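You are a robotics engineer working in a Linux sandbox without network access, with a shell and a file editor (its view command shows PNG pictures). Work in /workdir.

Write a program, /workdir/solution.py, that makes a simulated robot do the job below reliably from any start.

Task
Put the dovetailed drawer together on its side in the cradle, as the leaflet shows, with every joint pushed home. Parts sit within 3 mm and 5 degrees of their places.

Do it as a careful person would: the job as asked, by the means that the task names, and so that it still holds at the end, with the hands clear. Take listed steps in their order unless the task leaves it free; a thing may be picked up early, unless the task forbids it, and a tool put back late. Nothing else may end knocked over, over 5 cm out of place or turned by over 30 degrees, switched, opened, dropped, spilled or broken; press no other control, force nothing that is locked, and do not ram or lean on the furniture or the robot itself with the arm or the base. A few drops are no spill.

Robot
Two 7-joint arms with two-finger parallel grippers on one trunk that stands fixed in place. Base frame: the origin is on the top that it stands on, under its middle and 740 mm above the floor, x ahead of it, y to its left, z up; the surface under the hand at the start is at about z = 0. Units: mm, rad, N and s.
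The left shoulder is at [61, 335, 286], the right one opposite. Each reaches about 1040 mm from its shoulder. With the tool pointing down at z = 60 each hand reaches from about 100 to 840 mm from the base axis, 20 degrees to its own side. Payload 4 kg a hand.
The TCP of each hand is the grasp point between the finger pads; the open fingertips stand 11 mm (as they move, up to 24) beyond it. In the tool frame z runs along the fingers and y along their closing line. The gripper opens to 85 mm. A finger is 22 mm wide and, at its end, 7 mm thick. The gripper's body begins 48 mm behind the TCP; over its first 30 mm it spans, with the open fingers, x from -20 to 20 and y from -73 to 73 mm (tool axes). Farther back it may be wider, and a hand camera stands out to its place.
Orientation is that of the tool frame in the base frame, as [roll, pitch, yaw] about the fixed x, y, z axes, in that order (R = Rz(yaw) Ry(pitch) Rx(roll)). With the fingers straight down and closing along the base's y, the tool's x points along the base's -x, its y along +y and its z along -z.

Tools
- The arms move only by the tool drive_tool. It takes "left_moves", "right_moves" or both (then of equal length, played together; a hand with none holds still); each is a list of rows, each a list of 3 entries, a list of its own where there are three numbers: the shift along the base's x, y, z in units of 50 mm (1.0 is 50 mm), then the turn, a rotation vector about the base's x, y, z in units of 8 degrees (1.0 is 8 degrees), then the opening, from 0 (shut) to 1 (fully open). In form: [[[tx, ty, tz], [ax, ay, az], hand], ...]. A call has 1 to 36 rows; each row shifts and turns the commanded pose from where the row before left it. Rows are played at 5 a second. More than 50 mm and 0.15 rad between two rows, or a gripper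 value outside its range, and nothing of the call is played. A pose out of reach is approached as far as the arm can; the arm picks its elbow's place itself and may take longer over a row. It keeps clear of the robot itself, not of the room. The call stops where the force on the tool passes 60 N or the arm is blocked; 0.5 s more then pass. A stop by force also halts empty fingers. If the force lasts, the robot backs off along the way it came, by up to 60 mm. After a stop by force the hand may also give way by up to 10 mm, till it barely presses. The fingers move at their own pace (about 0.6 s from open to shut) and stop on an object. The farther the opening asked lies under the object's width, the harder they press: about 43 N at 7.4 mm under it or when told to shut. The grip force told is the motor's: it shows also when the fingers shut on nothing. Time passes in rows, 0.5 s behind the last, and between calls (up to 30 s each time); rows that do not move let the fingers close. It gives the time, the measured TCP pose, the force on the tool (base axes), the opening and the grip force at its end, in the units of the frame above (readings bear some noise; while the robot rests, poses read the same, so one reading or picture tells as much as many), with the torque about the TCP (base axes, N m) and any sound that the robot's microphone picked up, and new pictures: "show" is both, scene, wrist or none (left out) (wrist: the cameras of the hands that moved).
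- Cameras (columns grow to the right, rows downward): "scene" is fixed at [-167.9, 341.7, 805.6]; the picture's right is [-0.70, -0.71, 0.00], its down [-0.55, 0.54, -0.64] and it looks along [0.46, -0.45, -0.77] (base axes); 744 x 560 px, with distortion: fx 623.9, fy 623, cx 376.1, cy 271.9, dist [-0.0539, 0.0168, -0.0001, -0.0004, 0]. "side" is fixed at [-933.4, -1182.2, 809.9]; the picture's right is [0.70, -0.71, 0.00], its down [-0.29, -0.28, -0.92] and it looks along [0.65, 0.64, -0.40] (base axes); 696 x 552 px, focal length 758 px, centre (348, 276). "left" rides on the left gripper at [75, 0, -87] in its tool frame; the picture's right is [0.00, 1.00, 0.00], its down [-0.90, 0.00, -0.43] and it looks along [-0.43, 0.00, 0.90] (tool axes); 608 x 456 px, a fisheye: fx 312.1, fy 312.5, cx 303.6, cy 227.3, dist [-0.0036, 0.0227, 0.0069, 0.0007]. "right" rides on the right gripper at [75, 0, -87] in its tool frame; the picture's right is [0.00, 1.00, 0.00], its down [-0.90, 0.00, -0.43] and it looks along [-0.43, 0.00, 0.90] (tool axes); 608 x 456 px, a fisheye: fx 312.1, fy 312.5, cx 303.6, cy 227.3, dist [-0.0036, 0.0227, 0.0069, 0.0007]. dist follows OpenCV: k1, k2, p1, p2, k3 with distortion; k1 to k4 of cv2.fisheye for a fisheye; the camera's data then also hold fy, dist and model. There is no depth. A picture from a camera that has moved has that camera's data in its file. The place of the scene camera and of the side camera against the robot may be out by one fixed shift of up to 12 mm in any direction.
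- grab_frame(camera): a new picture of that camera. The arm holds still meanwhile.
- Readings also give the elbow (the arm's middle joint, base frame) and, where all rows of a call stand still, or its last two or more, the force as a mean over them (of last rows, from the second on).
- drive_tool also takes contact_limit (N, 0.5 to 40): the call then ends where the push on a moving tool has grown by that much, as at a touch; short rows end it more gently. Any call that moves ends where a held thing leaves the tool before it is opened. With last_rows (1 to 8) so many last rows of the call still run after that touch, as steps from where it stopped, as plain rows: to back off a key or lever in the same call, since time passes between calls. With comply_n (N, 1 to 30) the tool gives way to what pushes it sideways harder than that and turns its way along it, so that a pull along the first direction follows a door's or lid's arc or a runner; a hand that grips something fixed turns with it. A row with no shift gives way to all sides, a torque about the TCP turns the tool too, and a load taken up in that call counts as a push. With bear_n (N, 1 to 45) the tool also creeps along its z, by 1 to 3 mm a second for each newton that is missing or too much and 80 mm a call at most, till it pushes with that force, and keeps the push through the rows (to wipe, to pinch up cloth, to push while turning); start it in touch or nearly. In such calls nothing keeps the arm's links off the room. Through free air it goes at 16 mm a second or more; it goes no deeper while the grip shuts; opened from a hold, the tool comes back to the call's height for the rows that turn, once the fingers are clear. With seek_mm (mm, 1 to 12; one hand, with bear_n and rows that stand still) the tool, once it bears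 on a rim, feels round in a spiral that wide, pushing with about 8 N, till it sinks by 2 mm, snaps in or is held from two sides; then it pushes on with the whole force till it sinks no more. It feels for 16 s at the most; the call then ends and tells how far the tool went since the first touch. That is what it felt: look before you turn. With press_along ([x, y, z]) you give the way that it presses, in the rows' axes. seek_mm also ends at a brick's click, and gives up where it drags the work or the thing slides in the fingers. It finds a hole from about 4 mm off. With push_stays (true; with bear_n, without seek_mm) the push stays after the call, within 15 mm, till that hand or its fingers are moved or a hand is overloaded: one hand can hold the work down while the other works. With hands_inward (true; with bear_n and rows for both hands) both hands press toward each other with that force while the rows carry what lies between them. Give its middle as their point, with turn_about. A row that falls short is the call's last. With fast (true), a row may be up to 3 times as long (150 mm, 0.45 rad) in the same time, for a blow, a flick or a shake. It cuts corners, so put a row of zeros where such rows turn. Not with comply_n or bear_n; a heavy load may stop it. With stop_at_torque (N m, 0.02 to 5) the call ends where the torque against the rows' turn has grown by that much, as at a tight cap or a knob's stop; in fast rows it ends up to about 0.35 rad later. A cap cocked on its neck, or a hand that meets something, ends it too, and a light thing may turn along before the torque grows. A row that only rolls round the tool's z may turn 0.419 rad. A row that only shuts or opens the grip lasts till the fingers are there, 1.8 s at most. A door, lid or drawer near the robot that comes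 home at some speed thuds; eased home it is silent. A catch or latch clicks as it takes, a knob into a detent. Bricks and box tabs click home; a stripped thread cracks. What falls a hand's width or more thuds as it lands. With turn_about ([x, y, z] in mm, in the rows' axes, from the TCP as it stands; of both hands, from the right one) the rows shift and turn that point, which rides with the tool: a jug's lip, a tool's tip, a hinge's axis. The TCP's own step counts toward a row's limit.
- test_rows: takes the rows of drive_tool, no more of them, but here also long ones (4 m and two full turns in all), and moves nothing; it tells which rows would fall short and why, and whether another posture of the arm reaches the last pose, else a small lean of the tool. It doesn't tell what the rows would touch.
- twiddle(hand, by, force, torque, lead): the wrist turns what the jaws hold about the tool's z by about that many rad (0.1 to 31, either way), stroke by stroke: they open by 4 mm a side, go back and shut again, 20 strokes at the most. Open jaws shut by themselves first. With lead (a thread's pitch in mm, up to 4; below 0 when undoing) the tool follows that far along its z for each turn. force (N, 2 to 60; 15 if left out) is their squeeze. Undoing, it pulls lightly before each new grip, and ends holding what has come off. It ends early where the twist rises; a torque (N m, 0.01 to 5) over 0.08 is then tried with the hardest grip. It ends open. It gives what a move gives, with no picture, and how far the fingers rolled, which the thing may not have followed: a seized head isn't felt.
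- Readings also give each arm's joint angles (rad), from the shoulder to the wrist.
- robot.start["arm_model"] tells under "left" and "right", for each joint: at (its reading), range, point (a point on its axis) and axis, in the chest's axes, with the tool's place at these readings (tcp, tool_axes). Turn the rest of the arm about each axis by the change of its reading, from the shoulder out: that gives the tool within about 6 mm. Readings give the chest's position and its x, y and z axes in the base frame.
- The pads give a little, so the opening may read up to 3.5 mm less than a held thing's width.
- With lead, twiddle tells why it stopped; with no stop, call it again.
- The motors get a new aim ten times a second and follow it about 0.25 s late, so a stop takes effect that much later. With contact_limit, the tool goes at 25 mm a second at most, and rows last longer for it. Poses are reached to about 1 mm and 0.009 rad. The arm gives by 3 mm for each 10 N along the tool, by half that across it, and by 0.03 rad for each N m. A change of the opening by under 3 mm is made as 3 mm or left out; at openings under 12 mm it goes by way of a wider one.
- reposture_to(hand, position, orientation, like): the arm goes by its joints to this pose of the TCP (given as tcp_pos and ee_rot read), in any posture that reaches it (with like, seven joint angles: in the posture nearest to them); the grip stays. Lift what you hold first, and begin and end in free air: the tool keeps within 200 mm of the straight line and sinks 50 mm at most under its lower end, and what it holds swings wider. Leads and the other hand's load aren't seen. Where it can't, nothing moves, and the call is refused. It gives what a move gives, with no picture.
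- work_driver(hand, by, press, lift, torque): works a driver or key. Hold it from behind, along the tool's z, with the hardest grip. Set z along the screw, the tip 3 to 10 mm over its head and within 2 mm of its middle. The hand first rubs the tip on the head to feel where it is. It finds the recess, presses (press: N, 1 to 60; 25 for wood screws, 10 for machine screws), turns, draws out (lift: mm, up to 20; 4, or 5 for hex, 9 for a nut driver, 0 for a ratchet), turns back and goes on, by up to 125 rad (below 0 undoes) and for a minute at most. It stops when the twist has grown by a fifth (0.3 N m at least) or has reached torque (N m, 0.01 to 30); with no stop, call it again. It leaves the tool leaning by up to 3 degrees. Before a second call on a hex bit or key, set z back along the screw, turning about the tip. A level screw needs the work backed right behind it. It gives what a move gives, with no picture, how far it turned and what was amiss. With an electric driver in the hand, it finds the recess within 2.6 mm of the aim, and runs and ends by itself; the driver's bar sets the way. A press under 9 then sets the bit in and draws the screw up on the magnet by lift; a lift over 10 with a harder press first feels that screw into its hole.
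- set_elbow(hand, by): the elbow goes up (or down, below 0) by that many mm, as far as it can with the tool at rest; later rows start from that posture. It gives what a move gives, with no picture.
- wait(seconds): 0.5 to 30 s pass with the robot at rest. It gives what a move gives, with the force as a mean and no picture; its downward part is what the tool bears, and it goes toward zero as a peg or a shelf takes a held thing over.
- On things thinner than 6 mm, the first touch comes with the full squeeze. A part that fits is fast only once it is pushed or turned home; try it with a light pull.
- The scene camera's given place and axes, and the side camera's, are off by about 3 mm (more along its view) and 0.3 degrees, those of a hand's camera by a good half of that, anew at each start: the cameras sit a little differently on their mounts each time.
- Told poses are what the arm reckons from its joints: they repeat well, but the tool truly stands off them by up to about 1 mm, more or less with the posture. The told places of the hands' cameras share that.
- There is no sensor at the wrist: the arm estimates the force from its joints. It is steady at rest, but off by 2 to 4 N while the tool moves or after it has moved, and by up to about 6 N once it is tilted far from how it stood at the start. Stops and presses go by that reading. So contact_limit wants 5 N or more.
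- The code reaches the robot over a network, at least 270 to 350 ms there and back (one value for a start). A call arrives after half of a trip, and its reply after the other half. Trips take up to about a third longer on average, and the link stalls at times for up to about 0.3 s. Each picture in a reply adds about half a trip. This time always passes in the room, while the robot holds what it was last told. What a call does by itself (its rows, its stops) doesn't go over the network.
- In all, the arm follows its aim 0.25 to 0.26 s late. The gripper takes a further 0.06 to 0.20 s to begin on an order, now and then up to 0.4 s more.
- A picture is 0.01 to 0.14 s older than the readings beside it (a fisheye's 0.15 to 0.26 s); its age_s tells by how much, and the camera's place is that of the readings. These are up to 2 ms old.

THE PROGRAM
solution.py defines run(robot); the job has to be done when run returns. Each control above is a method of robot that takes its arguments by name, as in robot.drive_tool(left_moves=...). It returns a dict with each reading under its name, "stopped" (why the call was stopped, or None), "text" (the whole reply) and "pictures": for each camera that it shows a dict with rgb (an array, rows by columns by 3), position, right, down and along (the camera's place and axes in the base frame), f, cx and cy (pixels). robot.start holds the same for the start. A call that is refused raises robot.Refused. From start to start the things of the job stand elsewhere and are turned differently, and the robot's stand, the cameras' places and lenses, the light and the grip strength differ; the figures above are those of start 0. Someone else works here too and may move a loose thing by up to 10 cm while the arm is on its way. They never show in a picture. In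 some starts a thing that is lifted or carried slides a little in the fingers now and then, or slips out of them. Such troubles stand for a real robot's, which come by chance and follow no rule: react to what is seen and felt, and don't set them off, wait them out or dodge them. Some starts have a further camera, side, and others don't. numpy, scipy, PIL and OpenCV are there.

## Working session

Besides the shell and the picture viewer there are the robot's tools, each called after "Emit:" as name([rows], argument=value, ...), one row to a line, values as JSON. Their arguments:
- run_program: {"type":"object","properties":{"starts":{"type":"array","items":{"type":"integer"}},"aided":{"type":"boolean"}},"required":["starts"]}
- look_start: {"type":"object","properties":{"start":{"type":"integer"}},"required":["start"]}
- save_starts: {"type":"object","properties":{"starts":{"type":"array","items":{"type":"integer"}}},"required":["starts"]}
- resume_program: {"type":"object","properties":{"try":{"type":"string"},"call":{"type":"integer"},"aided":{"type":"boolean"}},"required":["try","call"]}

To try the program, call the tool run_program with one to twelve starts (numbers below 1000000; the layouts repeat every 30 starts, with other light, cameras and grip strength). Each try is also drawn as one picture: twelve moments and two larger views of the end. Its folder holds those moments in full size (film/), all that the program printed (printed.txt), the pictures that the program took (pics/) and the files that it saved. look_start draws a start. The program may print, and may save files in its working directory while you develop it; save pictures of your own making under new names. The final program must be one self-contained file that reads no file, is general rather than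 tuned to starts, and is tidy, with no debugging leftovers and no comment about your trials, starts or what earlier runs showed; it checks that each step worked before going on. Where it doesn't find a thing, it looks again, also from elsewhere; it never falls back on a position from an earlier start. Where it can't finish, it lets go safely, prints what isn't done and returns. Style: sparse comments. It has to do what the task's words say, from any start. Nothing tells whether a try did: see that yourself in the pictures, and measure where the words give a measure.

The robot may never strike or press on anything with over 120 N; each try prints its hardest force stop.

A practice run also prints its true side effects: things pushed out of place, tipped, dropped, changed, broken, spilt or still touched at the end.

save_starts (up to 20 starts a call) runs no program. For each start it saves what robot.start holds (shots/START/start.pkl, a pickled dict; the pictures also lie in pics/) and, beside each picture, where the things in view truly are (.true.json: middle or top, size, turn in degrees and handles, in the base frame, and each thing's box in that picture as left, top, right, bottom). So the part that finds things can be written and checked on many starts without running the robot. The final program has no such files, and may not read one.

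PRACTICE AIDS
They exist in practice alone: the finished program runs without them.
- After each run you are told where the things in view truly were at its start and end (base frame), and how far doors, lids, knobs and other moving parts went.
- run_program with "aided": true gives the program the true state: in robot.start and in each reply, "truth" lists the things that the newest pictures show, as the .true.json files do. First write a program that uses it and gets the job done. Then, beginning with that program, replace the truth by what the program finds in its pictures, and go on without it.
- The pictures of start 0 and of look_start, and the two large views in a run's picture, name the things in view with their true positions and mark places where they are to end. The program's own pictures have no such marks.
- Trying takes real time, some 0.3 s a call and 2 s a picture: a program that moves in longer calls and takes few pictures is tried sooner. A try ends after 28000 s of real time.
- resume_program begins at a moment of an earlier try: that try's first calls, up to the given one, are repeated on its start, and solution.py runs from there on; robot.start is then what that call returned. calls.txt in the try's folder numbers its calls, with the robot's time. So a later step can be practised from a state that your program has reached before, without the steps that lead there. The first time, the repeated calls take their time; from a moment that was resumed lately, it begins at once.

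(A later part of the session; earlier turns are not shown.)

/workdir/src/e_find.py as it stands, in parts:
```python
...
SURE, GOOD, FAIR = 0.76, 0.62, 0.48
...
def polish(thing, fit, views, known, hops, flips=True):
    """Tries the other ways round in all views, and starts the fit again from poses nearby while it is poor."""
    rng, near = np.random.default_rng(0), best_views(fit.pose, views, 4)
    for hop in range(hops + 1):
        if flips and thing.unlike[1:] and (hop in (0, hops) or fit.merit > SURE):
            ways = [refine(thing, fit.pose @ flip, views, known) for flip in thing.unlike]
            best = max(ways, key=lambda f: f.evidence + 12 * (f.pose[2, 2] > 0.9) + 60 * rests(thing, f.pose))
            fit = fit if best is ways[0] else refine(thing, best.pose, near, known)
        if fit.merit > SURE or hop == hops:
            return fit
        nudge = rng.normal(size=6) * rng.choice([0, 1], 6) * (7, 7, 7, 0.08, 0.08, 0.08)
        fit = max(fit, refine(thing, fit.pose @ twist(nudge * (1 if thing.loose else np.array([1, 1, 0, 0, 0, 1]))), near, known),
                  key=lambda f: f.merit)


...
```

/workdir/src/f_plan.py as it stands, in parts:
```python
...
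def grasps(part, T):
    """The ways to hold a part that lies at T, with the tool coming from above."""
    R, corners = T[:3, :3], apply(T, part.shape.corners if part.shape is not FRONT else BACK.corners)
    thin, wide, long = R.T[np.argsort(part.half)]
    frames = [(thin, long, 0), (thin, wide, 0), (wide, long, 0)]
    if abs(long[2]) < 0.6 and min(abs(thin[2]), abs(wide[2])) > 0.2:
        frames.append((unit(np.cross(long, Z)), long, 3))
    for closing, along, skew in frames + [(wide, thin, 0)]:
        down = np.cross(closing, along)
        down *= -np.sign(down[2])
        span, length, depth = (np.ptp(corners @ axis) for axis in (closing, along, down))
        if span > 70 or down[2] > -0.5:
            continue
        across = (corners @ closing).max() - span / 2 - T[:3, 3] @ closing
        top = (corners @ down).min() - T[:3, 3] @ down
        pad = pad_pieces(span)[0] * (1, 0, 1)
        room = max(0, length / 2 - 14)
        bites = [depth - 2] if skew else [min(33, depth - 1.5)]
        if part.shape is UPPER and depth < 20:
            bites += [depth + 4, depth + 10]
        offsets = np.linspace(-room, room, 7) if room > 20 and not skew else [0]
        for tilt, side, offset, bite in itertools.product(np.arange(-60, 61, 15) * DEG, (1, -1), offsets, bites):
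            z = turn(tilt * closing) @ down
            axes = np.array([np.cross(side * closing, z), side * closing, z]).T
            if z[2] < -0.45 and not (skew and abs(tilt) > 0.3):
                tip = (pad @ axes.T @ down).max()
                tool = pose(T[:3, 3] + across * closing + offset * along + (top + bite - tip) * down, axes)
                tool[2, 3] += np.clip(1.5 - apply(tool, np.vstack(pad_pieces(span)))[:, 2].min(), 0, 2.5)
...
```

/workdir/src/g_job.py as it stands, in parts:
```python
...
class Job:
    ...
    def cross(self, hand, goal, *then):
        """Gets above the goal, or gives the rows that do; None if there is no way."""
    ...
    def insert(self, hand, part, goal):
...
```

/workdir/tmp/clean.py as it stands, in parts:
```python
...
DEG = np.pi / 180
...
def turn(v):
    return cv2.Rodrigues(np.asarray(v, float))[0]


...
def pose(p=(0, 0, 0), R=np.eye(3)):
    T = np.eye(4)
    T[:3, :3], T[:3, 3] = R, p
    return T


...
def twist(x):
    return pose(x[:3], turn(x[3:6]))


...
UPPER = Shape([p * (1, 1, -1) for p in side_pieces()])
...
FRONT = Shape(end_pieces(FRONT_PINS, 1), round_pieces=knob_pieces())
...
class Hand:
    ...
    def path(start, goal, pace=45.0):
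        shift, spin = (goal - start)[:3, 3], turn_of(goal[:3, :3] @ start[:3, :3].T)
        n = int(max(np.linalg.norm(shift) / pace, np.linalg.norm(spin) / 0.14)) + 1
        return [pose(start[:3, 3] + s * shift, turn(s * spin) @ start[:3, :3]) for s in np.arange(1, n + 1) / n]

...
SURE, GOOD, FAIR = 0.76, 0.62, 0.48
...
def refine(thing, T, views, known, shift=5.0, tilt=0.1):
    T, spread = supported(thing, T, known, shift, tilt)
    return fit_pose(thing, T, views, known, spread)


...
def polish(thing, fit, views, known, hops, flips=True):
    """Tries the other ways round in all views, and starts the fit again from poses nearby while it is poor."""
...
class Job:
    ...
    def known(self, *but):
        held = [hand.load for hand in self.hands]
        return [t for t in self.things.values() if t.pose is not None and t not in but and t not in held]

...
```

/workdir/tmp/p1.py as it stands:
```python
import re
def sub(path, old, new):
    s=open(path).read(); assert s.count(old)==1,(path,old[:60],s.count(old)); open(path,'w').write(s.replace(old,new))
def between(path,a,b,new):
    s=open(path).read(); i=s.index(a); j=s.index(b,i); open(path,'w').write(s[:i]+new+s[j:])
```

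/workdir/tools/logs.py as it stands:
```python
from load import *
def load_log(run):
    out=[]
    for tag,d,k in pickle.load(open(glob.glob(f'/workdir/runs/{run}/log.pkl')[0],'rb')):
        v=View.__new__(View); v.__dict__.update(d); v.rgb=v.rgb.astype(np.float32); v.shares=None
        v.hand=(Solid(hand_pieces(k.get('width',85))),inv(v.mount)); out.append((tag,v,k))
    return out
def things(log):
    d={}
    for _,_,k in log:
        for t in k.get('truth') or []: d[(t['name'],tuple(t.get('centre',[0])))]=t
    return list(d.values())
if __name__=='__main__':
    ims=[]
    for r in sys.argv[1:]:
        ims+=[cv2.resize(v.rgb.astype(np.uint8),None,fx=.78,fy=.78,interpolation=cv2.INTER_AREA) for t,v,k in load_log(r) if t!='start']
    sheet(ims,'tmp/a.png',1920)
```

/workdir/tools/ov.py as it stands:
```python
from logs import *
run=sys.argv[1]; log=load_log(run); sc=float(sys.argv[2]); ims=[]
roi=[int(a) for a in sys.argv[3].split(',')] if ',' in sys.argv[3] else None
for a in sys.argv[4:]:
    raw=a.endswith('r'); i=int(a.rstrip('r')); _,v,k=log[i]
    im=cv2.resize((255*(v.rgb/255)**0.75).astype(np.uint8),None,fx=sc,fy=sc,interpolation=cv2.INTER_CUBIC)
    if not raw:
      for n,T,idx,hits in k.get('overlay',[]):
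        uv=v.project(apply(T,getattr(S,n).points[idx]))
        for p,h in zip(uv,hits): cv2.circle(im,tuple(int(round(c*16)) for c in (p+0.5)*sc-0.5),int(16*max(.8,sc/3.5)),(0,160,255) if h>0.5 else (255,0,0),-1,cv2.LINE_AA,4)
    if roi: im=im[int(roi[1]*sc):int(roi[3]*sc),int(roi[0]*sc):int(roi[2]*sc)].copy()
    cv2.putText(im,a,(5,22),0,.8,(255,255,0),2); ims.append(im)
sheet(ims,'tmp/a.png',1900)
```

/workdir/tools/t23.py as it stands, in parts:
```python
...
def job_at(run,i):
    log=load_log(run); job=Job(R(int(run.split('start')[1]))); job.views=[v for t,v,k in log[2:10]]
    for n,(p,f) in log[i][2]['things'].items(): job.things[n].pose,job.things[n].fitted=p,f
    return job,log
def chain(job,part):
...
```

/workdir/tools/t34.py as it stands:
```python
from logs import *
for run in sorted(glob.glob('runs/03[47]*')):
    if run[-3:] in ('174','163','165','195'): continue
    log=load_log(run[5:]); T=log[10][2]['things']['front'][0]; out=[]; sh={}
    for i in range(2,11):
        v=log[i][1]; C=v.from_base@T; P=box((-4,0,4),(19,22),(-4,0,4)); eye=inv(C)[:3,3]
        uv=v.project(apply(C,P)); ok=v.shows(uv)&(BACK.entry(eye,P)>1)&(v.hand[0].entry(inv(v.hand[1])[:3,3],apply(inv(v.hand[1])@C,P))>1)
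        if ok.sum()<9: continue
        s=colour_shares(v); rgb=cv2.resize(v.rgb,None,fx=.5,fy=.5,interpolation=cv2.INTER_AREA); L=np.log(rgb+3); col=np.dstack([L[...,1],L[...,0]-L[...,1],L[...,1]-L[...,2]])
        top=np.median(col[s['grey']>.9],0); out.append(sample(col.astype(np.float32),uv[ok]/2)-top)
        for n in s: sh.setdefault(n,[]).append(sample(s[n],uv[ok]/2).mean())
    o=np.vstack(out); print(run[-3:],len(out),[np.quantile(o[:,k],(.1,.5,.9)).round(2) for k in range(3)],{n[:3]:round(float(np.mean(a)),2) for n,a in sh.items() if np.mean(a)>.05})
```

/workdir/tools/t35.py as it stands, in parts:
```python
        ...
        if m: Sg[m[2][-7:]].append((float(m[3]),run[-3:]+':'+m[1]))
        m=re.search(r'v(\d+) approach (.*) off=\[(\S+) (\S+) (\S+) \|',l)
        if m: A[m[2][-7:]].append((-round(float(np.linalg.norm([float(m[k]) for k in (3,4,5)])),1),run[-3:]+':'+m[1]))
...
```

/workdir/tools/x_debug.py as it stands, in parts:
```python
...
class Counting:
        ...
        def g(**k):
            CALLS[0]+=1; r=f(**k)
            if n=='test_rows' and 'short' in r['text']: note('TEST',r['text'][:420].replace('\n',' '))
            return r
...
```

```bash
cd /workdir && export OMP_NUM_THREADS=1 OPENBLAS_NUM_THREADS=1; grep -nE "plan|SETB|grip |slip |down" runs/038_start174/notes.txt | grep -E "upper|front|SETB" | sed 's/\.[0-9][0-9]\([] ]\)/\1/g' | cut -c1-170 | head -70; grep -A4 "job_at('038" -r tools/*.py | head; python tools/t34.py
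```

```text
18:#19 v9 plan front hand=left span=12 direct=False start=[198 188 46 | 314 -140 2285] end=[196 -88 47 | -0 -262 -0]
24:#25 v11 grip front width=12 squeeze=27 force=[ 0.9 -0.1  0.5]
26:#29 v12 slip front firm=q0 n134 x=[ 0 -0.3  -8.9 ] best=q0 n134 bx=[ 0 -0.3  -8.9 ] moved=False
27:#31 v12 down front off=[-0 0 0 | 1 -1 2] f=[0.7 1.2 0.5]
31:#41 v15 plan front hand=right span=12 direct=False start=[195 -88 44 | 1200 8 2900] end=[182 80 89 | 0 785 -0]
37:#47 v17 grip front width=12 squeeze=27 force=[0.4 0.7 0.5]
39:#51 v17 SETBACK the front slipped out of the fingers 
56:#71 v28 plan front hand=left span=12 direct=True start=[173 83 108 | 0 -2 106] end=[319 58 119 | 1 -3 1]
62:#77 v30 grip front width=12 squeeze=27 force=[ 1.5  2.1 -1.2]
63:#80 v30 SETBACK the front slipped out of the fingers 
82:#103 v41 plan front hand=left span=12 direct=True start=[230 57 108 | -0 0 64] end=[319 58 119 | 1 -3 1]
87:#108 v43 grip front width=12 squeeze=27 force=[0.7 1.1 0.2]
89:#112 v44 slip front firm=q0 n197 x=[-0 -0 -2] best=q0 n197 bx=[-0 -0 -2] moved=False
91:#115 v45 slip front firm=q0 n198 x=[-0  0  0] best=q0 n198 bx=[-0  0  0] moved=False
93:#117 v46 slip front firm=q0 n197 x=[-0  0.1   1] best=q0 n197 bx=[-0  0.1   1] moved=False
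201:#247 v76 plan upper side hand=right span=56 direct=True start=[435 -377 27 | 218 9 833] end=[319 -30 133 | 3 -2 -1570]
206:#253 v77 SETBACK the upper side lies otherwise than was thought 
213:#257 v79 plan upper side hand=right span=55 direct=False start=[436 -375 22 | -296 -134 -2273] end=[166 -112 22 | -228 -188 -1754]
219:#263 v81 grip upper side width=55 squeeze=27 force=[-2.9  0.2  1.5]
221:#267 v81 SETBACK the upper side slipped out of the fingers 
240:#292 v94 plan upper side hand=right span=12 direct=False start=[167 -111 47 | -231 -194 -1756] end=[213 8 47 | -162 -231 -1236]
246:#298 v96 grip upper side width=12 squeeze=28 force=[-1.   0.4 -0.4]
248:#302 v97 slip upper side firm=q0 n102 x=[ 0 -0 -7] best=q0 n102 bx=[ 0 -0 -7] moved=False
249:#304 v97 down upper side off=[0 0 0 | -3 -3 1] f=[-1.   0.2  0.1]
259:#318 v102 plan upper side hand=right span=12 direct=False start=[214 8 46 | -2 5 -1246] end=[190 79 46 | -2 5 -1246]
266:#328 v104 grip upper side width=12 squeeze=27 force=[0.5 1.8 0. ]
268:#332 v105 slip upper side firm=q0 n100 x=[ 0  0 -4] best=q0 n100 bx=[ 0  0 -4] moved=False
269:#334 v105 down upper side off=[0 -0 -0 | -1 1 -3] f=[ 0.2  0.9 -0.9]
279:#348 v110 plan upper side hand=left span=12 direct=False start=[189 79 47 | 255 -174 1882] end=[166 151 47 | 187 -217 1362]
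285:#354 v112 grip upper side width=12 squeeze=27 force=[ 0.1 -1.3  1.1]
286:#356 v113 slip upper side firm=q0 n141 x=[ 0 -0 -2.6 ] best=q0 n141 bx=[ 0 -0 -2.6 ] moved=False
287:#358 v113 down upper side off=[3 -0 -0 | -2 -3 -1] f=[1.2 0.4 1.8]
297:#369 v118 plan upper side hand=left span=12 direct=False start=[165 152 47 | 187 -215 1361] end=[166 152 47 | 254 -171 1880]
303:#375 v120 grip upper side width=12 squeeze=28 force=[ 2.7  1.1 -0.1]
304:#377 v120 SETBACK the upper side slipped out of the fingers 
324:#403 v133 plan upper side hand=left span=12 direct=False start=[158 127 47 | 167 -230 1315] end=[207 29 47 | 167 -230 1315]
330:#409 v135 grip upper side width=12 squeeze=27 force=[-0.1 -2.   0.5]
332:#413 v136 slip upper side firm=q0 n163 x=[ 0 -0  8] best=q0 n163 bx=[ 0 -0  8] moved=False
333:#415 v136 down upper side off=[0 -0 -0 | 0 -0 4] f=[ 2.2 -0.3 -0.1]
342:#425 v141 plan upper side hand=left span=12 direct=False start=[214 55 47 | 177 -222 1315] end=[214 55 47 | 177 -222 1315]
348:#431 v143 grip upper side width=12 squeeze=27 force=[ 1.4 -1.5  0.6]
349:#433 v144 slip upper side firm=q0 n143 x=[ 1  0 -0] best=q0 n143 bx=[ 1  0 -0] moved=True
350:#435 v144 down upper side off=[4 -0 0 | 3 5 -0] f=[ 0.  -0.7  1.6]
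359:#445 v149 plan upper side hand=left span=12 direct=False start=[214 56 47 | -170 225 1321] end=[190 -184 47 | -170 225 1321]
365:#451 v151 grip upper side width=12 squeeze=27 force=[ 2.9  0.2 -0.5]
367:#455 v152 slip upper side firm=q0 n102 x=[ 0  0 -6] best=q0 n102 bx=[ 0  0 -6] moved=False
368:#457 v152 down upper side off=[0 0 0 | 0 3 -0] f=[ 2.3  1.7 -0.9]
378:#471 v157 plan upper side hand=right span=12 direct=False start=[190 -184 47 | -242 -182 -1802] end=[214 -183 47 | -174 -223 -1283]
384:#477 v159 grip upper side width=12 squeeze=27 force=[-0.5 -1.2  2.6]
385:#480 v159 SETBACK the upper side slipped out of the fingers 
404:#505 v172 plan upper side hand=right span=12 direct=False start=[225 -180 47 | -166 -227 -1215] end=[142 -87 47 | -234 -189 -1734]
410:#511 v174 grip upper side width=12 squeeze=27 force=[-0.3  0.6  1.9]
412:#515 v175 slip upper side firm=q0 n101 x=[ 0 -0 -3] best=q0 n101 bx=[ 0 -0 -3] moved=False
413:#517 v175 down upper side off=[0 0 0 | 1 -0 1] f=[-0.2 -0.4  0.2]
421:#526 v180 plan upper side hand=right span=12 direct=False start=[141 -88 46 | -3 -3 -1747] end=[190 56 46 | -3 -3 -1747]
427:#532 v182 grip upper side width=12 squeeze=27 force=[-0.1  0.8 -1.7]
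429:#536 v183 slip upper side firm=q0 n100 x=[ 0 -0 -6.6 ] best=q0 n100 bx=[ 0 -0 -6.6 ] moved=False
430:#538 v183 down upper side off=[0 -0 0 | 0 -1 1] f=[-0.5 -0.6  0. ]
440:#552 v188 plan upper side hand=right span=12 direct=False start=[190 56 47 | 233 189 -1734] end=[189 55 47 | 233 189 -1734]
447:#562 v190 grip upper side width=12 squeeze=28 force=[ 1.7  0.5 -0.9]
449:#566 v191 slip upper side firm=q0 n100 x=[-0 -0 -0] best=q0 n100 bx=[-0 -0 -0] moved=False
450:#568 v191 down upper side off=[0 -0 -0 | -3 1 -2] f=[0.1 0.  1.6]
460:#582 v196 plan upper side hand=right span=12 direct=False start=[190 56 47 | 233 186 -1733] end=[165 176 47 | 233 186 -1733]
467:#592 v198 grip upper side width=12 squeeze=27 force=[-0.7  0.7  1.4]
468:#594 v198 SETBACK the upper side slipped out of the fingers 
486:#617 v211 plan upper side hand=left span=56 direct=True start=[145 93 22 | 195 -213 1403] end=[319 -30 139 | -202 -208 -1561]
492:#623 v213 grip upper side width=56 squeeze=27 force=[4.  0.  0.9]
493:#626 v213 SETBACK the upper side slipped out of the fingers 
512:#651 v226 plan upper side hand=left span=56 direct=True start=[165 46 22 | -3 -20 2450] end=[319 -30 138 | 3 -2 -1570]
518:#657 v228 grip upper side width=56 squeeze=28 force=[3.  1.6 6.2]
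tools/t35.py:job,log=job_at('038_start203',39); part=job.things['second divider']; known=job.known(part); T=part.pose
tools/t35.py-for vs in ([39],[39,40],[37,38,39]):
tools/t35.py-    views=[log[i][1] for i in vs]; out=[]
tools/t35.py-    for dx in (0,-5,-10,-15,5):
tools/t35.py-        f=refine(part,T@pose(dx*X),views,known,4,.05); out.append('%d: q%.2f c%.2f m%.2f n%d dx%.1f'%(dx,f.quality,f.colour,f.merit,f.count,(inv(T)@f.pose)[0,3]))
151 3 [array([-0.81, -0.44,  0.13]), array([0.07, 0.2 , 0.32]), array([0.33, 0.65, 1.03])] {'map': 0.43, 'bee': 0.47, 'che': 0.07}
153 5 [array([-0.74, -0.27,  0.09]), array([0.11, 0.16, 0.27]), array([0.33, 0.49, 0.69])] {'map': 0.46, 'bee': 0.47}
156 5 [array([-0.78, -0.44, -0.07]), array([0.13, 0.21, 0.29]), array([0.34, 0.63, 0.81])] {'map': 0.36, 'bee': 0.56}
157 4 [array([-0.86, -0.43,  0.02]), array([0.11, 0.21, 0.29]), array([0.39, 0.65, 0.87])] {'map': 0.43, 'bee': 0.5, 'che': 0.06}
158 5 [array([-0.7 , -0.47, -0.27]), array([0.13, 0.21, 0.26]), array([0.41, 0.66, 0.82])] {'map': 0.35, 'bee': 0.56}
159 8 [array([-0.72, -0.42, -0.11]), array([0.15, 0.24, 0.3 ]), array([0.49, 0.7 , 0.88])] {'map': 0.28, 'bee': 0.58, 'che': 0.07}
160 5 [array([-0.49, -0.2 ,  0.01]), array([0.1 , 0.15, 0.24]), array([0.28, 0.44, 0.69])] {'map': 0.54, 'bee': 0.4}
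182 3 [array([-0.43, -0.21,  0.06]), array([0.09, 0.16, 0.24]), array([0.34, 0.54, 0.68])] {'map': 0.51, 'bee': 0.42}
184 3 [array([-0.8 , -0.3 ,  0.13]), array([0.09, 0.17, 0.32]), array([0.29, 0.49, 0.89])] {'map': 0.52, 'bee': 0.41}
185 6 [array([-0.5 , -0.22,  0.13]), array([0.09, 0.17, 0.27]), array([0.33, 0.56, 0.81])] {'map': 0.45, 'bee': 0.46}
187 4 [array([-0.66, -0.37,  0.02]), array([0.14, 0.21, 0.29]), array([0.41, 0.67, 0.9 ])] {'map': 0.34, 'bee': 0.56, 'che': 0.07}
191 5 [array([-0.6 , -0.19,  0.18]), array([0.11, 0.19, 0.26]), array([0.37, 0.58, 0.75])] {'map': 0.36, 'bee': 0.54, 'che': 0.06}
192 3 [array([-0.57, -0.35,  0.11]), array([0.04, 0.19, 0.28]), array([0.31, 0.62, 0.85])] {'map': 0.49, 'bee': 0.44}
194 2 [array([-0.51, -0.34,  0.1 ]), array([0.1 , 0.18, 0.25]), array([0.35, 0.52, 0.77])] {'map': 0.42, 'bee': 0.49}
```

```bash
cd /workdir && export OMP_NUM_THREADS=1 OPENBLAS_NUM_THREADS=1; cat tools/load.py; python tools/t23.py 038_start174 95 "upper side"; sed -n '201,246p' runs/038_start174/notes.txt | grep -E "upper|SETB|STOP|TEXT" | cut -c1-200; sed -n '262,268p' runs/038_start174/calls.txt | cut -c1-250
```

```text
import sys,pickle,time,glob,json; sys.path[:0]=['/workdir/tools','/workdir/tmp']
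open('/workdir/tmp/S.py','w').write(''.join(open(f).read() for f in sorted(glob.glob('/workdir/src/*.py'))))
import S; from S import *; from dbg import *
np.set_printoptions(precision=2,suppress=True,linewidth=200)
S.note=lambda *a,**k:None
   left span12 cost0.0 [ 168. -112.   47.] [ 0. -0. -1.] -> [190. -88.  47.] [ 0. -0. -1.] up [1. 0. 0.] 47.9s
   left span12 cost0.0 [190. -88.  47.] [ 0. -0. -1.] -> [190. -88.  47.] [ 0. -0. -1.] up [1. 0. 0.] 45.6s
   left span12 cost0.0 [190. -88.  47.] [ 0. -0. -1.] -> [190. -88.  47.] [ 0. -0. -1.] up [1. 0. 0.] 43.9s
   left span12 cost0.0 [190. -88.  47.] [ 0. -0. -1.] -> [190. -88.  47.] [ 0. -0. -1.] up [1. 0. 0.] 44.3s
#247 v76 plan upper side hand=right span=56.00 direct=True start=[435.58 -377.60 27.73 | 218 9 833] end=[319.88 -30.64 133.22 | 3 -2 -1570]
#253 v77 accept upper side ok=True fit=q0.75 c0.96 m0.75 n483 pose=[436.67 -375.51 17.79 | 530 -203 2376]
#253 v77 approach upper side off=[-1.37 -1.50 -0.60 | 79 -244 -0]
#253 v77 SETBACK the upper side lies otherwise than was thought 
#257 v79 plan upper side hand=right span=55.77 direct=False start=[436.66 -375.52 22.99 | -296 -134 -2273] end=[166.00 -112.02 22.81 | -228 -188 -1754]
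#259 v80 accept upper side ok=True fit=q0.75 c0.96 m0.75 n509 pose=[436.18 -375.09 18.38 | 543 -201 2373]
#259 v80 approach upper side off=[0.83 0.01 0.25 | 5 -9 -2]
#260 v81 accept upper side ok=True fit=q0.76 c0.96 m0.76 n1015 pose=[435.79 -375.09 18.37 | 542 -199 2373]
#260 v81 approach upper side off=[0.26 0.25 -0.14 | 1 1 -0]
#263 v81 grip upper side width=55.20 squeeze=27.60 force=[-2.9  0.2  1.5]
#267 v81 SETBACK the upper side slipped out of the fingers 
#290 v92 accept upper side ok=True fit=q0.86 c0.96 m0.86 n2316 pose=[167.87 -111.94 28.48 | 2114 -206 2120]
#292 v94 plan upper side hand=right span=12.00 direct=False start=[167.82 -111.89 47.79 | -231 -194 -1756] end=[213.93 8.03 47.52 | -162 -231 -1236]
#294 v95 accept upper side ok=True fit=q0.84 c0.99 m0.84 n250 pose=[166.83 -110.84 28.35 | 2122 -207 2111]
#294 v95 approach upper side off=[-0.12 -0.88 -1.24 | -1 -8 -0]
#295 v96 accept upper side ok=True fit=q0.88 c0.98 m0.88 n496 pose=[167.23 -111.04 28.44 | 2119 -206 2113]
#295 v96 approach upper side off=[0.09 0.13 0.44 | -1 3 -1]
#298 v96 grip upper side width=12.00 squeeze=28.00 force=[-1.   0.4 -0.4]
262 911.3 s drive_tool
263 913.4 s drive_tool
264 915.0 s drive_tool
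265 917.0 s drive_tool
266 920.8 s reposture_to
267 922.5 s drive_tool
268 924.3 s drive_tool
```

```bash
cd /workdir && export OMP_NUM_THREADS=1 OPENBLAS_NUM_THREADS=1; python tools/ov.py 038_start174 1 x 77r 80r 81r 91r 92r 95r
```

```text
(no output)
```

View /workdir/tmp/a.png

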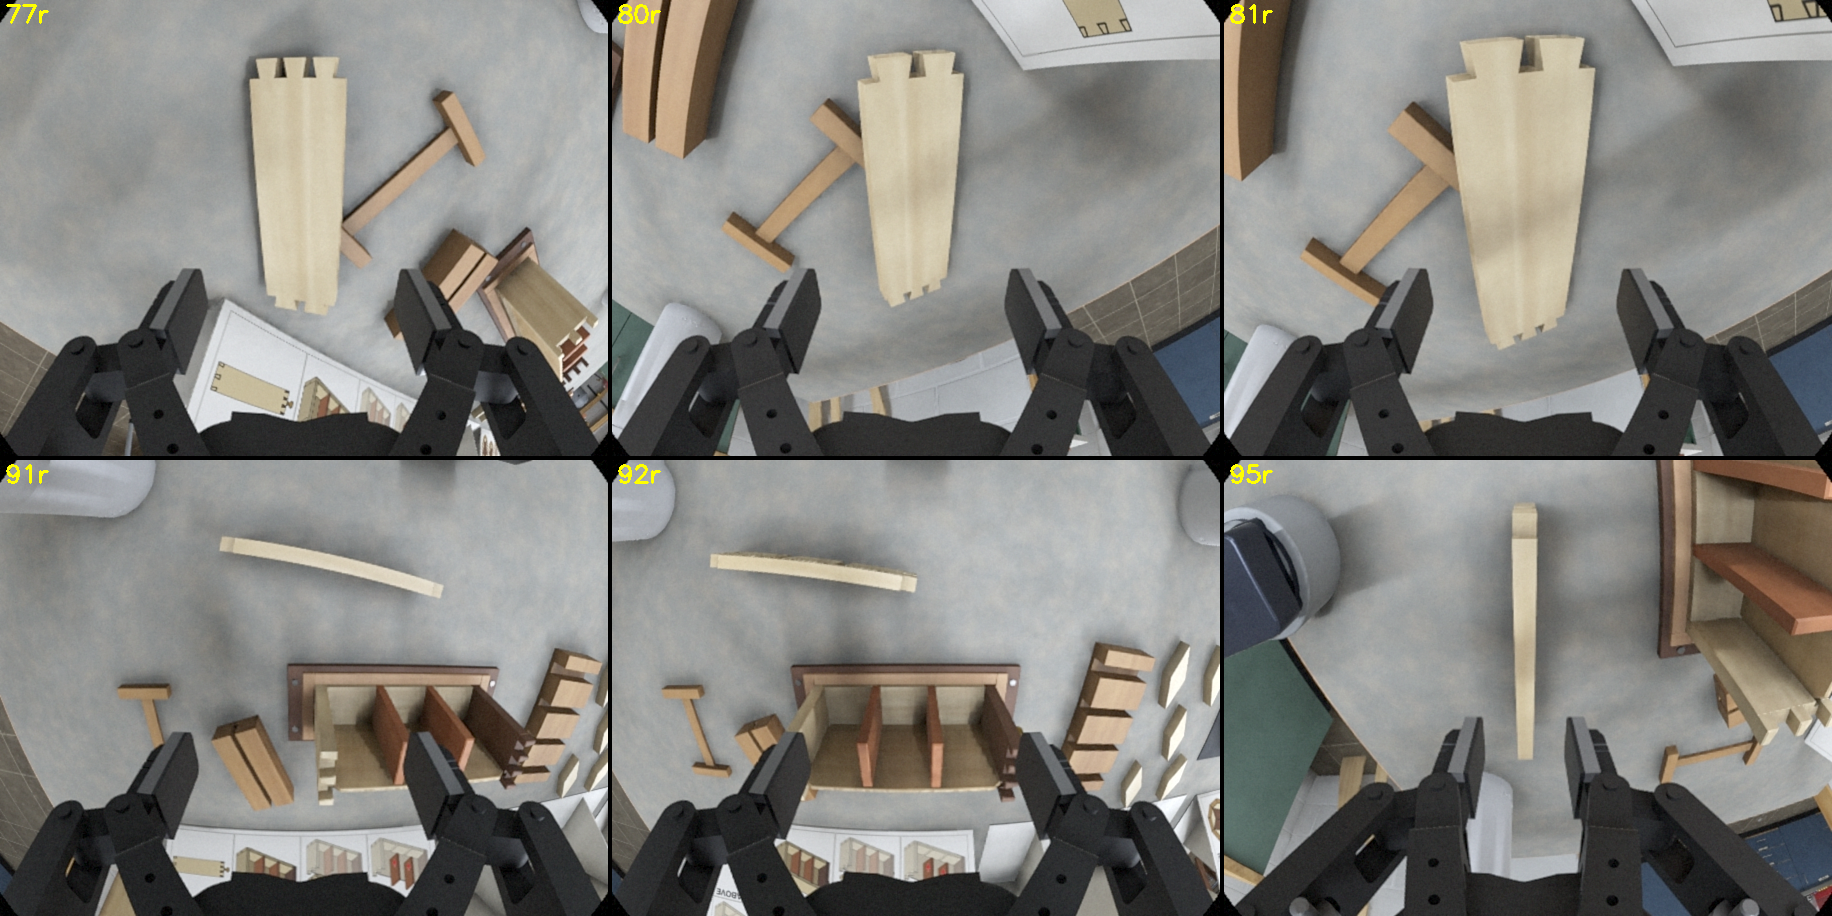

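```bash
cd /workdir && export OMP_NUM_THREADS=1 OPENBLAS_NUM_THREADS=1; cat > tools/t36.py <<'E'
# approach views: near fit against polished fit, by the truth
from t23 import *
import re
def truth_of(k,T):
    best=None
    for t in k.get('truth') or []:
        c=t.get('centre') or t.get('middle')
        if c is not None and (best is None or np.linalg.norm(np.subtract(c,T[:3,3]))<np.linalg.norm(best-T[:3,3])): best=np.array(c,float)
    return best
for run in sys.argv[1:]:
  for d in sorted(glob.glob('runs/'+run)):
    name=d.split('/')[1]; job=None; prev=None
    for l in open(d+'/notes.txt'):
        m=re.search(r'v(\d+) approach (.*) off=',l)
        if not m: continue
        i=int(m[1])
        if job is None: job,log=job_at(name,i)
        for n,(p,f) in log[i][2]['things'].items(): job.things[n].pose,job.things[n].fitted=p,f
        part=job.things[m[2]]; known=job.known(part); T=part.pose
        views=[log[j][1] for j in ([i-1,i] if prev==i-1 else [i])]; prev=i
        f=refine(part,T,views,known,4,.05); g=polish(part,f,views,known,4,False)
        c=truth_of(log[i][2],T)
        e=lambda P: np.linalg.norm((P[:3,3]-c)[:2])
        if f.merit<GOOD or np.linalg.norm((f.pose-g.pose)[:3,3])>2.5 or e(f.pose)>3.5 and part.shape is not FRONT:
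            print(name[-7:],i,m[2][-8:],len(views),'before %.1f near m%.2f e%.1f pol m%.2f e%.1f'%(e(T),f.merit,e(f.pose),g.merit,e(g.pose)),flush=True)
E
python - <<'E'
import pickle
L=pickle.load(open('/workdir/runs/038_start203/log.pkl','rb'))
print(L[39][2]['truth'][:2])
E
(timeout 550 python tools/t36.py "034*" > tmp/o1.txt 2>&1 &) ; timeout 550 python tools/t36.py "037*" "038*[5-9]" "038*20?" > tmp/o2.txt 2>&1; cat tmp/o1.txt tmp/o2.txt
```

```text
[{'name': 'drawer front', 'centre': [319.0, 119.0, 69.0], 'size': [31.0, 56.0, 119.0], 'yaw': -90.0, 'tilt': 0, 'foot_top_z': [9.0, 129.0]}, {'name': 'drawer back', 'centre': [319.0, -70.0, 69.0], 'size': [12.0, 56.0, 119.0], 'yaw': -90.0, 'tilt': 0, 'foot_top_z': [9.0, 129.0]}]
tart151 66  divider 1 before 0.9 near m0.68 e0.6 pol m0.69 e13.8
tart151 67  divider 2 before 13.8 near m0.63 e16.3 pol m0.64 e15.9
tart158 77  divider 1 before 0.6 near m0.73 e0.6 pol m0.74 e12.5
tart158 78  divider 2 before 12.5 near m0.63 e15.7 pol m0.63 e15.7
tart158 85 per side 2 before 88.3 near m0.25 e88.3 pol m0.25 e88.3
tart159 64  divider 1 before 0.6 near m0.72 e1.9 pol m0.73 e5.5
tart159 65  divider 2 before 5.5 near m0.59 e16.9 pol m0.62 e17.3
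tart165 45 front 2 before 71.5 near m0.31 e71.5 pol m0.31 e71.5
tart174 17 front 2 before 86.9 near m0.29 e86.9 pol m0.29 e86.9
tart182 38  divider 1 before 1.4 near m0.76 e1.7 pol m0.76 e6.2
tart182 39  divider 2 before 6.2 near m0.75 e6.5 pol m0.80 e0.2
tart185 31  divider 1 before 0.4 near m0.56 e1.0 pol m0.56 e1.0
tart185 32  divider 2 before 1.0 near m0.59 e1.0 pol m0.70 e0.3
tart195 10 front 1 before 6.9 near m0.58 e6.3 pol m0.58 e6.3
tart195 29 front 1 before 51.4 near m0.30 e51.7 pol m0.33 e47.7
tart195 10 front 1 before 7.0 near m0.58 e6.4 pol m0.58 e6.4
tart197 31  divider 1 before 1.4 near m0.74 e1.3 pol m0.75 e6.6
tart197 32  divider 2 before 6.6 near m0.73 e5.6 pol m0.79 e0.9
tart199 24 bottom 1 before 1.2 near m0.71 e2.0 pol m0.76 e2.0
tart199 31  divider 1 before 0.9 near m0.73 e1.8 pol m0.76 e0.8
tart201 28 bottom 1 before 4.2 near m0.51 e2.5 pol m0.51 e2.5
tart201 29 bottom 2 before 2.5 near m0.57 e2.2 pol m0.57 e2.2
tart203 39  divider 1 before 4.0 near m0.67 e2.0 pol m0.68 e15.8
tart203 40  divider 2 before 15.8 near m0.60 e17.1 pol m0.60 e17.1
tart203 48  divider 1 before 12.8 near m0.34 e15.3 pol m0.34 e15.3
tart203 60  divider 1 before 1.9 near m0.68 e0.7 pol m0.70 e4.1
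tart203 61  divider 2 before 4.1 near m0.71 e3.5 pol m0.71 e3.5
tart203 80  divider 2 before 1.7 near m0.62 e1.2 pol m0.63 e1.1
```

```bash
cd /workdir && export OMP_NUM_THREADS=1 OPENBLAS_NUM_THREADS=1; cp -r src tmp/bak5; cat > tmp/p3.py <<'E'
import sys; sys.path.insert(0,'/workdir/tmp')
from p1 import *
F='/workdir/src/e_find.py'; G='/workdir/src/g_job.py'
sub(F,'''        fit = max(fit, refine(thing, fit.pose @ twist(nudge * (1 if thing.loose else np.array([1, 1, 0, 0, 0, 1]))), near, known),
                  key=lambda f: f.merit)
''','''        other = refine(thing, fit.pose @ twist(nudge * (1 if thing.loose else np.array([1, 1, 0, 0, 0, 1]))), near, known)
        if other.merit > fit.merit + 0.05 * (fit.merit > FAIR):
            fit = other
''')
E
python tmp/p3.py
cat > tools/t37.py <<'E'
# every resting attitude of a part: is there a chain of moves home?
from t23 import *
job,log=job_at(sys.argv[1],int(sys.argv[2])); part=job.things[sys.argv[3]]; at=eval(sys.argv[4])
for r in eval(sys.argv[5]):
  for yaw in eval(sys.argv[6]):
    R=turn(yaw*DEG*Z)@turn(np.array(r)*DEG); part.pose=pose([*at,-(part.shape.corners@R.T)[:,2].min()],R)
    print(r,yaw,flush=True); chain(job,part)
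E
(timeout 500 python tools/t37.py 038_start174 95 "upper side" "(180,-110)" "[(0,180,0)]" "(0,70)" > tmp/o1.txt 2>&1 &); timeout 500 python tools/t37.py 038_start174 95 "upper side" "(180,-110)" "[(90,0,0),(-90,0,0)]" "(0,70,150)" > tmp/o2.txt 2>&1; sleep 20; cat tmp/o1.txt tmp/o2.txt
```

```text
(0, 180, 0) 0
   left span56 cost4.2 [ 180. -110.   21.] [ 0.  0. -1.] -> [190. -88.  21.] [ 0.  0. -1.] up [-0.  0. -1.] 57.2s
   left span56 cost4.2 [190. -88.  21.] [ 0.  0. -1.] -> [190. -88.  21.] [ 0.  0. -1.] up [-0.  0. -1.] 56.9s
   left span56 cost4.2 [190. -88.  21.] [ 0.  0. -1.] -> [190. -88.  21.] [ 0.  0. -1.] up [-0.  0. -1.] 56.6s
   left span56 cost4.2 [190. -88.  21.] [ 0.  0. -1.] -> [190. -88.  21.] [ 0.  0. -1.] up [-0.  0. -1.] 53.8s
(0, 180, 0) 70
   left span56 cost4.2 [ 180. -110.   21.] [ 0.  0. -1.] -> [166. -16.  21.] [-0.  0. -1.] up [-0.  0. -1.] 42.7s
   left span56 cost4.2 [166. -16.  21.] [-0.  0. -1.] -> [166. -16.  21.] [-0.  0. -1.] up [-0.  0. -1.] 47.5s
   left span56 cost4.2 [166. -16.  21.] [-0.  0. -1.] -> [166. -16.  21.] [-0.  0. -1.] up [-0.  0. -1.] 50.0s
   left span56 cost4.2 [166. -16.  21.] [-0.  0. -1.] -> [166. -16.  21.] [-0.  0. -1.] up [-0.  0. -1.] 53.4s
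(90, 0, 0) 0
   right span12 cost0.0 [ 180. -110.  180.] [ 0. -0. -1.] -> [190. -64. 180.] [ 0. -0. -1.] up [0. 1. 0.] 24.0s
   right span12 cost0.0 [190. -64. 180.] [ 0. -0. -1.] -> [190. -64. 180.] [ 0. -0. -1.] up [0. 1. 0.] 23.3s
   right span12 cost0.0 [190. -64. 180.] [ 0. -0. -1.] -> [190. -64. 180.] [ 0. -0. -1.] up [0. 1. 0.] 23.0s
   right span12 cost0.0 [190. -64. 180.] [ 0. -0. -1.] -> [190. -64. 180.] [ 0. -0. -1.] up [0. 1. 0.] 22.8s
(90, 0, 0) 70
   right span12 cost0.0 [ 180. -110.  180.] [ 0. -0. -1.] -> [190.   8. 180.] [ 0.  0. -1.] up [0. 1. 0.] 27.6s
   right span12 cost0.0 [190.   8. 180.] [ 0.  0. -1.] -> [190.   8. 180.] [ 0.  0. -1.] up [0. 1. 0.] 26.5s
   right span12 cost0.0 [190.   8. 180.] [ 0.  0. -1.] -> [190.   8. 180.] [ 0.  0. -1.] up [0. 1. 0.] 25.8s
   right span12 cost0.0 [190.   8. 180.] [ 0.  0. -1.] -> [190.   8. 180.] [ 0.  0. -1.] up [0. 1. 0.] 26.3s
(90, 0, 0) 150
   right span12 cost0.0 [ 180. -110.  180.] [ 0.  0. -1.] -> [190. -64. 180.] [ 0.  0. -1.] up [0. 1. 0.] 22.3s
   right span12 cost0.0 [190. -64. 180.] [ 0.  0. -1.] -> [190. -64. 180.] [ 0.  0. -1.] up [0. 1. 0.] 20.9s
   right span12 cost0.0 [190. -64. 180.] [ 0.  0. -1.] -> [190. -64. 180.] [ 0.  0. -1.] up [0. 1. 0.] 22.2s
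   right span12 cost0.0 [190. -64. 180.] [ 0.  0. -1.] -> [190. -64. 180.] [ 0.  0. -1.] up [0. 1. 0.] 22.8s
(-90, 0, 0) 0
   right span12 cost0.0 [ 180. -110.  180.] [ 0.  0. -1.] -> [190. -64. 180.] [ 0.  0. -1.] up [ 0. -1.  0.] 21.4s
   right span12 cost0.0 [190. -64. 180.] [ 0.  0. -1.] -> [190. -64. 180.] [ 0.  0. -1.] up [ 0. -1.  0.] 21.6s
   right span12 cost0.0 [190. -64. 180.] [ 0.  0. -1.] -> [190. -64. 180.] [ 0.  0. -1.] up [ 0. -1.  0.] 21.7s
   right span12 cost0.0 [190. -64. 180.] [ 0.  0. -1.] -> [190. -64. 180.] [ 0.  0. -1.] up [ 0. -1.  0.] 23.3s
(-90, 0, 0) 70
   right span12 cost0.0 [ 180. -110.  180.] [-0.  0. -1.] -> [190.   8. 180.] [-0. -0. -1.] up [ 0. -1.  0.] 28.1s
   right span12 cost0.0 [190.   8. 180.] [-0. -0. -1.] -> [190.   8. 180.] [-0. -0. -1.] up [ 0. -1.  0.] 26.9s
   right span12 cost0.0 [190.   8. 180.] [-0. -0. -1.] -> [190.   8. 180.] [-0. -0. -1.] up [ 0. -1.  0.] 26.2s
   right span12 cost0.0 [190.   8. 180.] [-0. -0. -1.] -> [190.   8. 180.] [-0. -0. -1.] up [ 0. -1.  0.] 26.0s
(-90, 0, 0) 150
```

```bash
cd /workdir && export OMP_NUM_THREADS=1 OPENBLAS_NUM_THREADS=1; cat > tmp/p3.py <<'E'
import sys; sys.path.insert(0,'/workdir/tmp')
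from p1 import *
F='/workdir/src/f_plan.py'; G='/workdir/src/g_job.py'
sub(F,'''    for closing, along, skew in frames + [(wide, thin, 0)]:
        down = np.cross(closing, along)
        down *= -np.sign(down[2])
        span, length, depth = (np.ptp(corners @ axis) for axis in (closing, along, down))
        if span > 70 or down[2] > -0.5:
            continue
''','''    for (closing, along, skew), sign in itertools.product(frames + [(wide, thin, 0)], (1, -1)):
        down = sign * np.cross(closing, along)
        span, length, depth = (np.ptp(corners @ axis) for axis in (closing, along, down))
        by_edges = part.shape is UPPER and depth < 20
        if span > 70 or down[2] > (0.1 if by_edges else -0.5):
            continue
''')
sub(F,'''        if part.shape is UPPER and depth < 20:
''','''        if by_edges:
''')
E
python tmp/p3.py
(timeout 400 python tools/t37.py 038_start174 95 "upper side" "(180,-110)" "[(0,180,0),(0,90,0)]" "(0,70)" > tmp/o1.txt 2>&1 &); sleep 3; timeout 400 python tools/t37.py 038_start174 95 "upper side" "(180,-110)" "[(90,0,0),(0,-90,0)]" "(0,70,150)" > tmp/o2.txt 2>&1; sleep 20; cat tmp/o1.txt tmp/o2.txt
```

```text
(0, 180, 0) 0
   left span56 cost5.1 [ 180. -110.   22.] [ 0.   -0.5  -0.87] -> [198.  94.  95.] [-0.43 -0.75 -0.5 ] up [0. 1. 0.] 10.1s
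   left span56 cost6.0 [184.  69. 122.] [ 0.25  0.43 -0.87] -> [ 214. -253.   19.] [ 0.   -0.87 -0.5 ] up [0. 0. 1.] 3.6s
   left span56 cost4.6 [ 214. -280.   22.] [ 0.   -0.26 -0.97] -> [320. -31. 140.] [ 0.   -0.26 -0.97] up [0. 0. 1.] 0.5s
(0, 180, 0) 70
   right span56 cost5.1 [ 180. -110.   22.] [-0.47  0.17 -0.87] -> [ 230. -218.   95.] [ 0.43 -0.75 -0.5 ] up [ 0. -1.  0.] 1.2s
   right span56 cost3.0 [ 240. -236.   95.] [-0.43  0.75 -0.5 ] -> [320. -31. 128.] [ 0.    0.5  -0.87] up [0. 0. 1.] 0.5s
(0, 90, 0) 0
   right span12 cost0.0 [180. -83.  44.] [ 0.   -0.71 -0.71] -> [198.  66. 122.] [-0.35  0.61 -0.71] up [0. 1. 0.] 6.0s
   left span56 cost3.0 [194.  82. 149.] [-0.75 -0.43 -0.5 ] -> [320.  23. 128.] [ 0.   -0.5  -0.87] up [0. 0. 1.] 0.3s
(0, 90, 0) 70
   right span12 cost0.0 [ 180. -110.   47.] [-0.47  0.17 -0.87] -> [ 190. -117.   95.] [-0.   -0.87 -0.5 ] up [ 0. -1.  0.] 4.4s
   right span56 cost5.5 [ 204. -136.  122.] [-0.71  0.   -0.71] -> [ 190. -133.   20.] [-0.   -0.71 -0.71] up [0. 0. 1.] 1.8s
   right span56 cost4.6 [ 190. -160.   22.] [-0.   -0.26 -0.97] -> [320. -31. 140.] [ 0.    0.26 -0.97] up [0. 0. 1.] 0.4s
(90, 0, 0) 0
   right span12 cost0.0 [ 180. -110.  180.] [ 0. -0. -1.] -> [190.   8. 180.] [ 0. -0. -1.] up [0. 1. 0.] 21.4s
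   left span56 cost6.0 [190.  -5.  41.] [ 0.    0.5  -0.87] -> [ 190. -214.   19.] [ 0.   -0.87 -0.5 ] up [0. 0. 1.] 4.5s
   right span56 cost4.6 [ 190. -160.   22.] [ 0.   -0.26 -0.97] -> [320. -31. 140.] [ 0.   -0.26 -0.97] up [0. 0. 1.] 0.3s
(90, 0, 0) 70
   right span56 cost3.0 [ 184. -111.  149.] [-0.81  0.3  -0.5 ] -> [320.  23. 128.] [ 0.   -0.5  -0.87] up [0. 0. 1.] 0.3s
(90, 0, 0) 150
   left span56 cost3.0 [ 182. -106.  149.] [-0.43 -0.75 -0.5 ] -> [320.  23. 128.] [ 0.   -0.5  -0.87] up [0. 0. 1.] 0.4s
(0, -90, 0) 0
   left span12 cost0.0 [180. -83.  47.] [-0.   -0.5  -0.87] -> [199.  24. 122.] [-0.43 -0.75 -0.5 ] up [0. 1. 0.] 6.3s
   right span56 cost3.0 [194.   6. 149.] [-0.75  0.43 -0.5 ] -> [320.  23. 128.] [ 0.   -0.5  -0.87] up [0. 0. 1.] 0.4s
(0, -90, 0) 70
   right span12 cost0.0 [ 180. -110.   47.] [-0.47  0.17 -0.87] -> [ 199. -152.   95.] [-0.43  0.75 -0.5 ] up [ 0. -1.  0.] 2.3s
   left span56 cost6.0 [ 201. -130.  122.] [-0.43 -0.25 -0.87] -> [ 214. -253.   19.] [-0.   -0.87 -0.5 ] up [0. 0. 1.] 1.9s
   left span56 cost4.6 [ 214. -280.   22.] [-0.   -0.26 -0.97] -> [320. -31. 140.] [ 0.    0.26 -0.97] up [0. 0. 1.] 0.4s
(0, -90, 0) 150
   left span12 cost0.0 [194. -87.  47.] [-0.25 -0.43 -0.87] -> [199.  24. 122.] [-0.43 -0.75 -0.5 ] up [ 0. -1.  0.] 4.6s
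   left span56 cost6.0 [179.  14. 122.] [ 0.43 -0.25 -0.87] -> [ 214. -253.   19.] [-0.   -0.87 -0.5 ] up [0. 0. 1.] 2.8s
   left span56 cost4.6 [ 214. -280.   22.] [-0.   -0.26 -0.97] -> [320. -31. 140.] [ 0.    0.26 -0.97] up [0. 0. 1.] 0.4s
```

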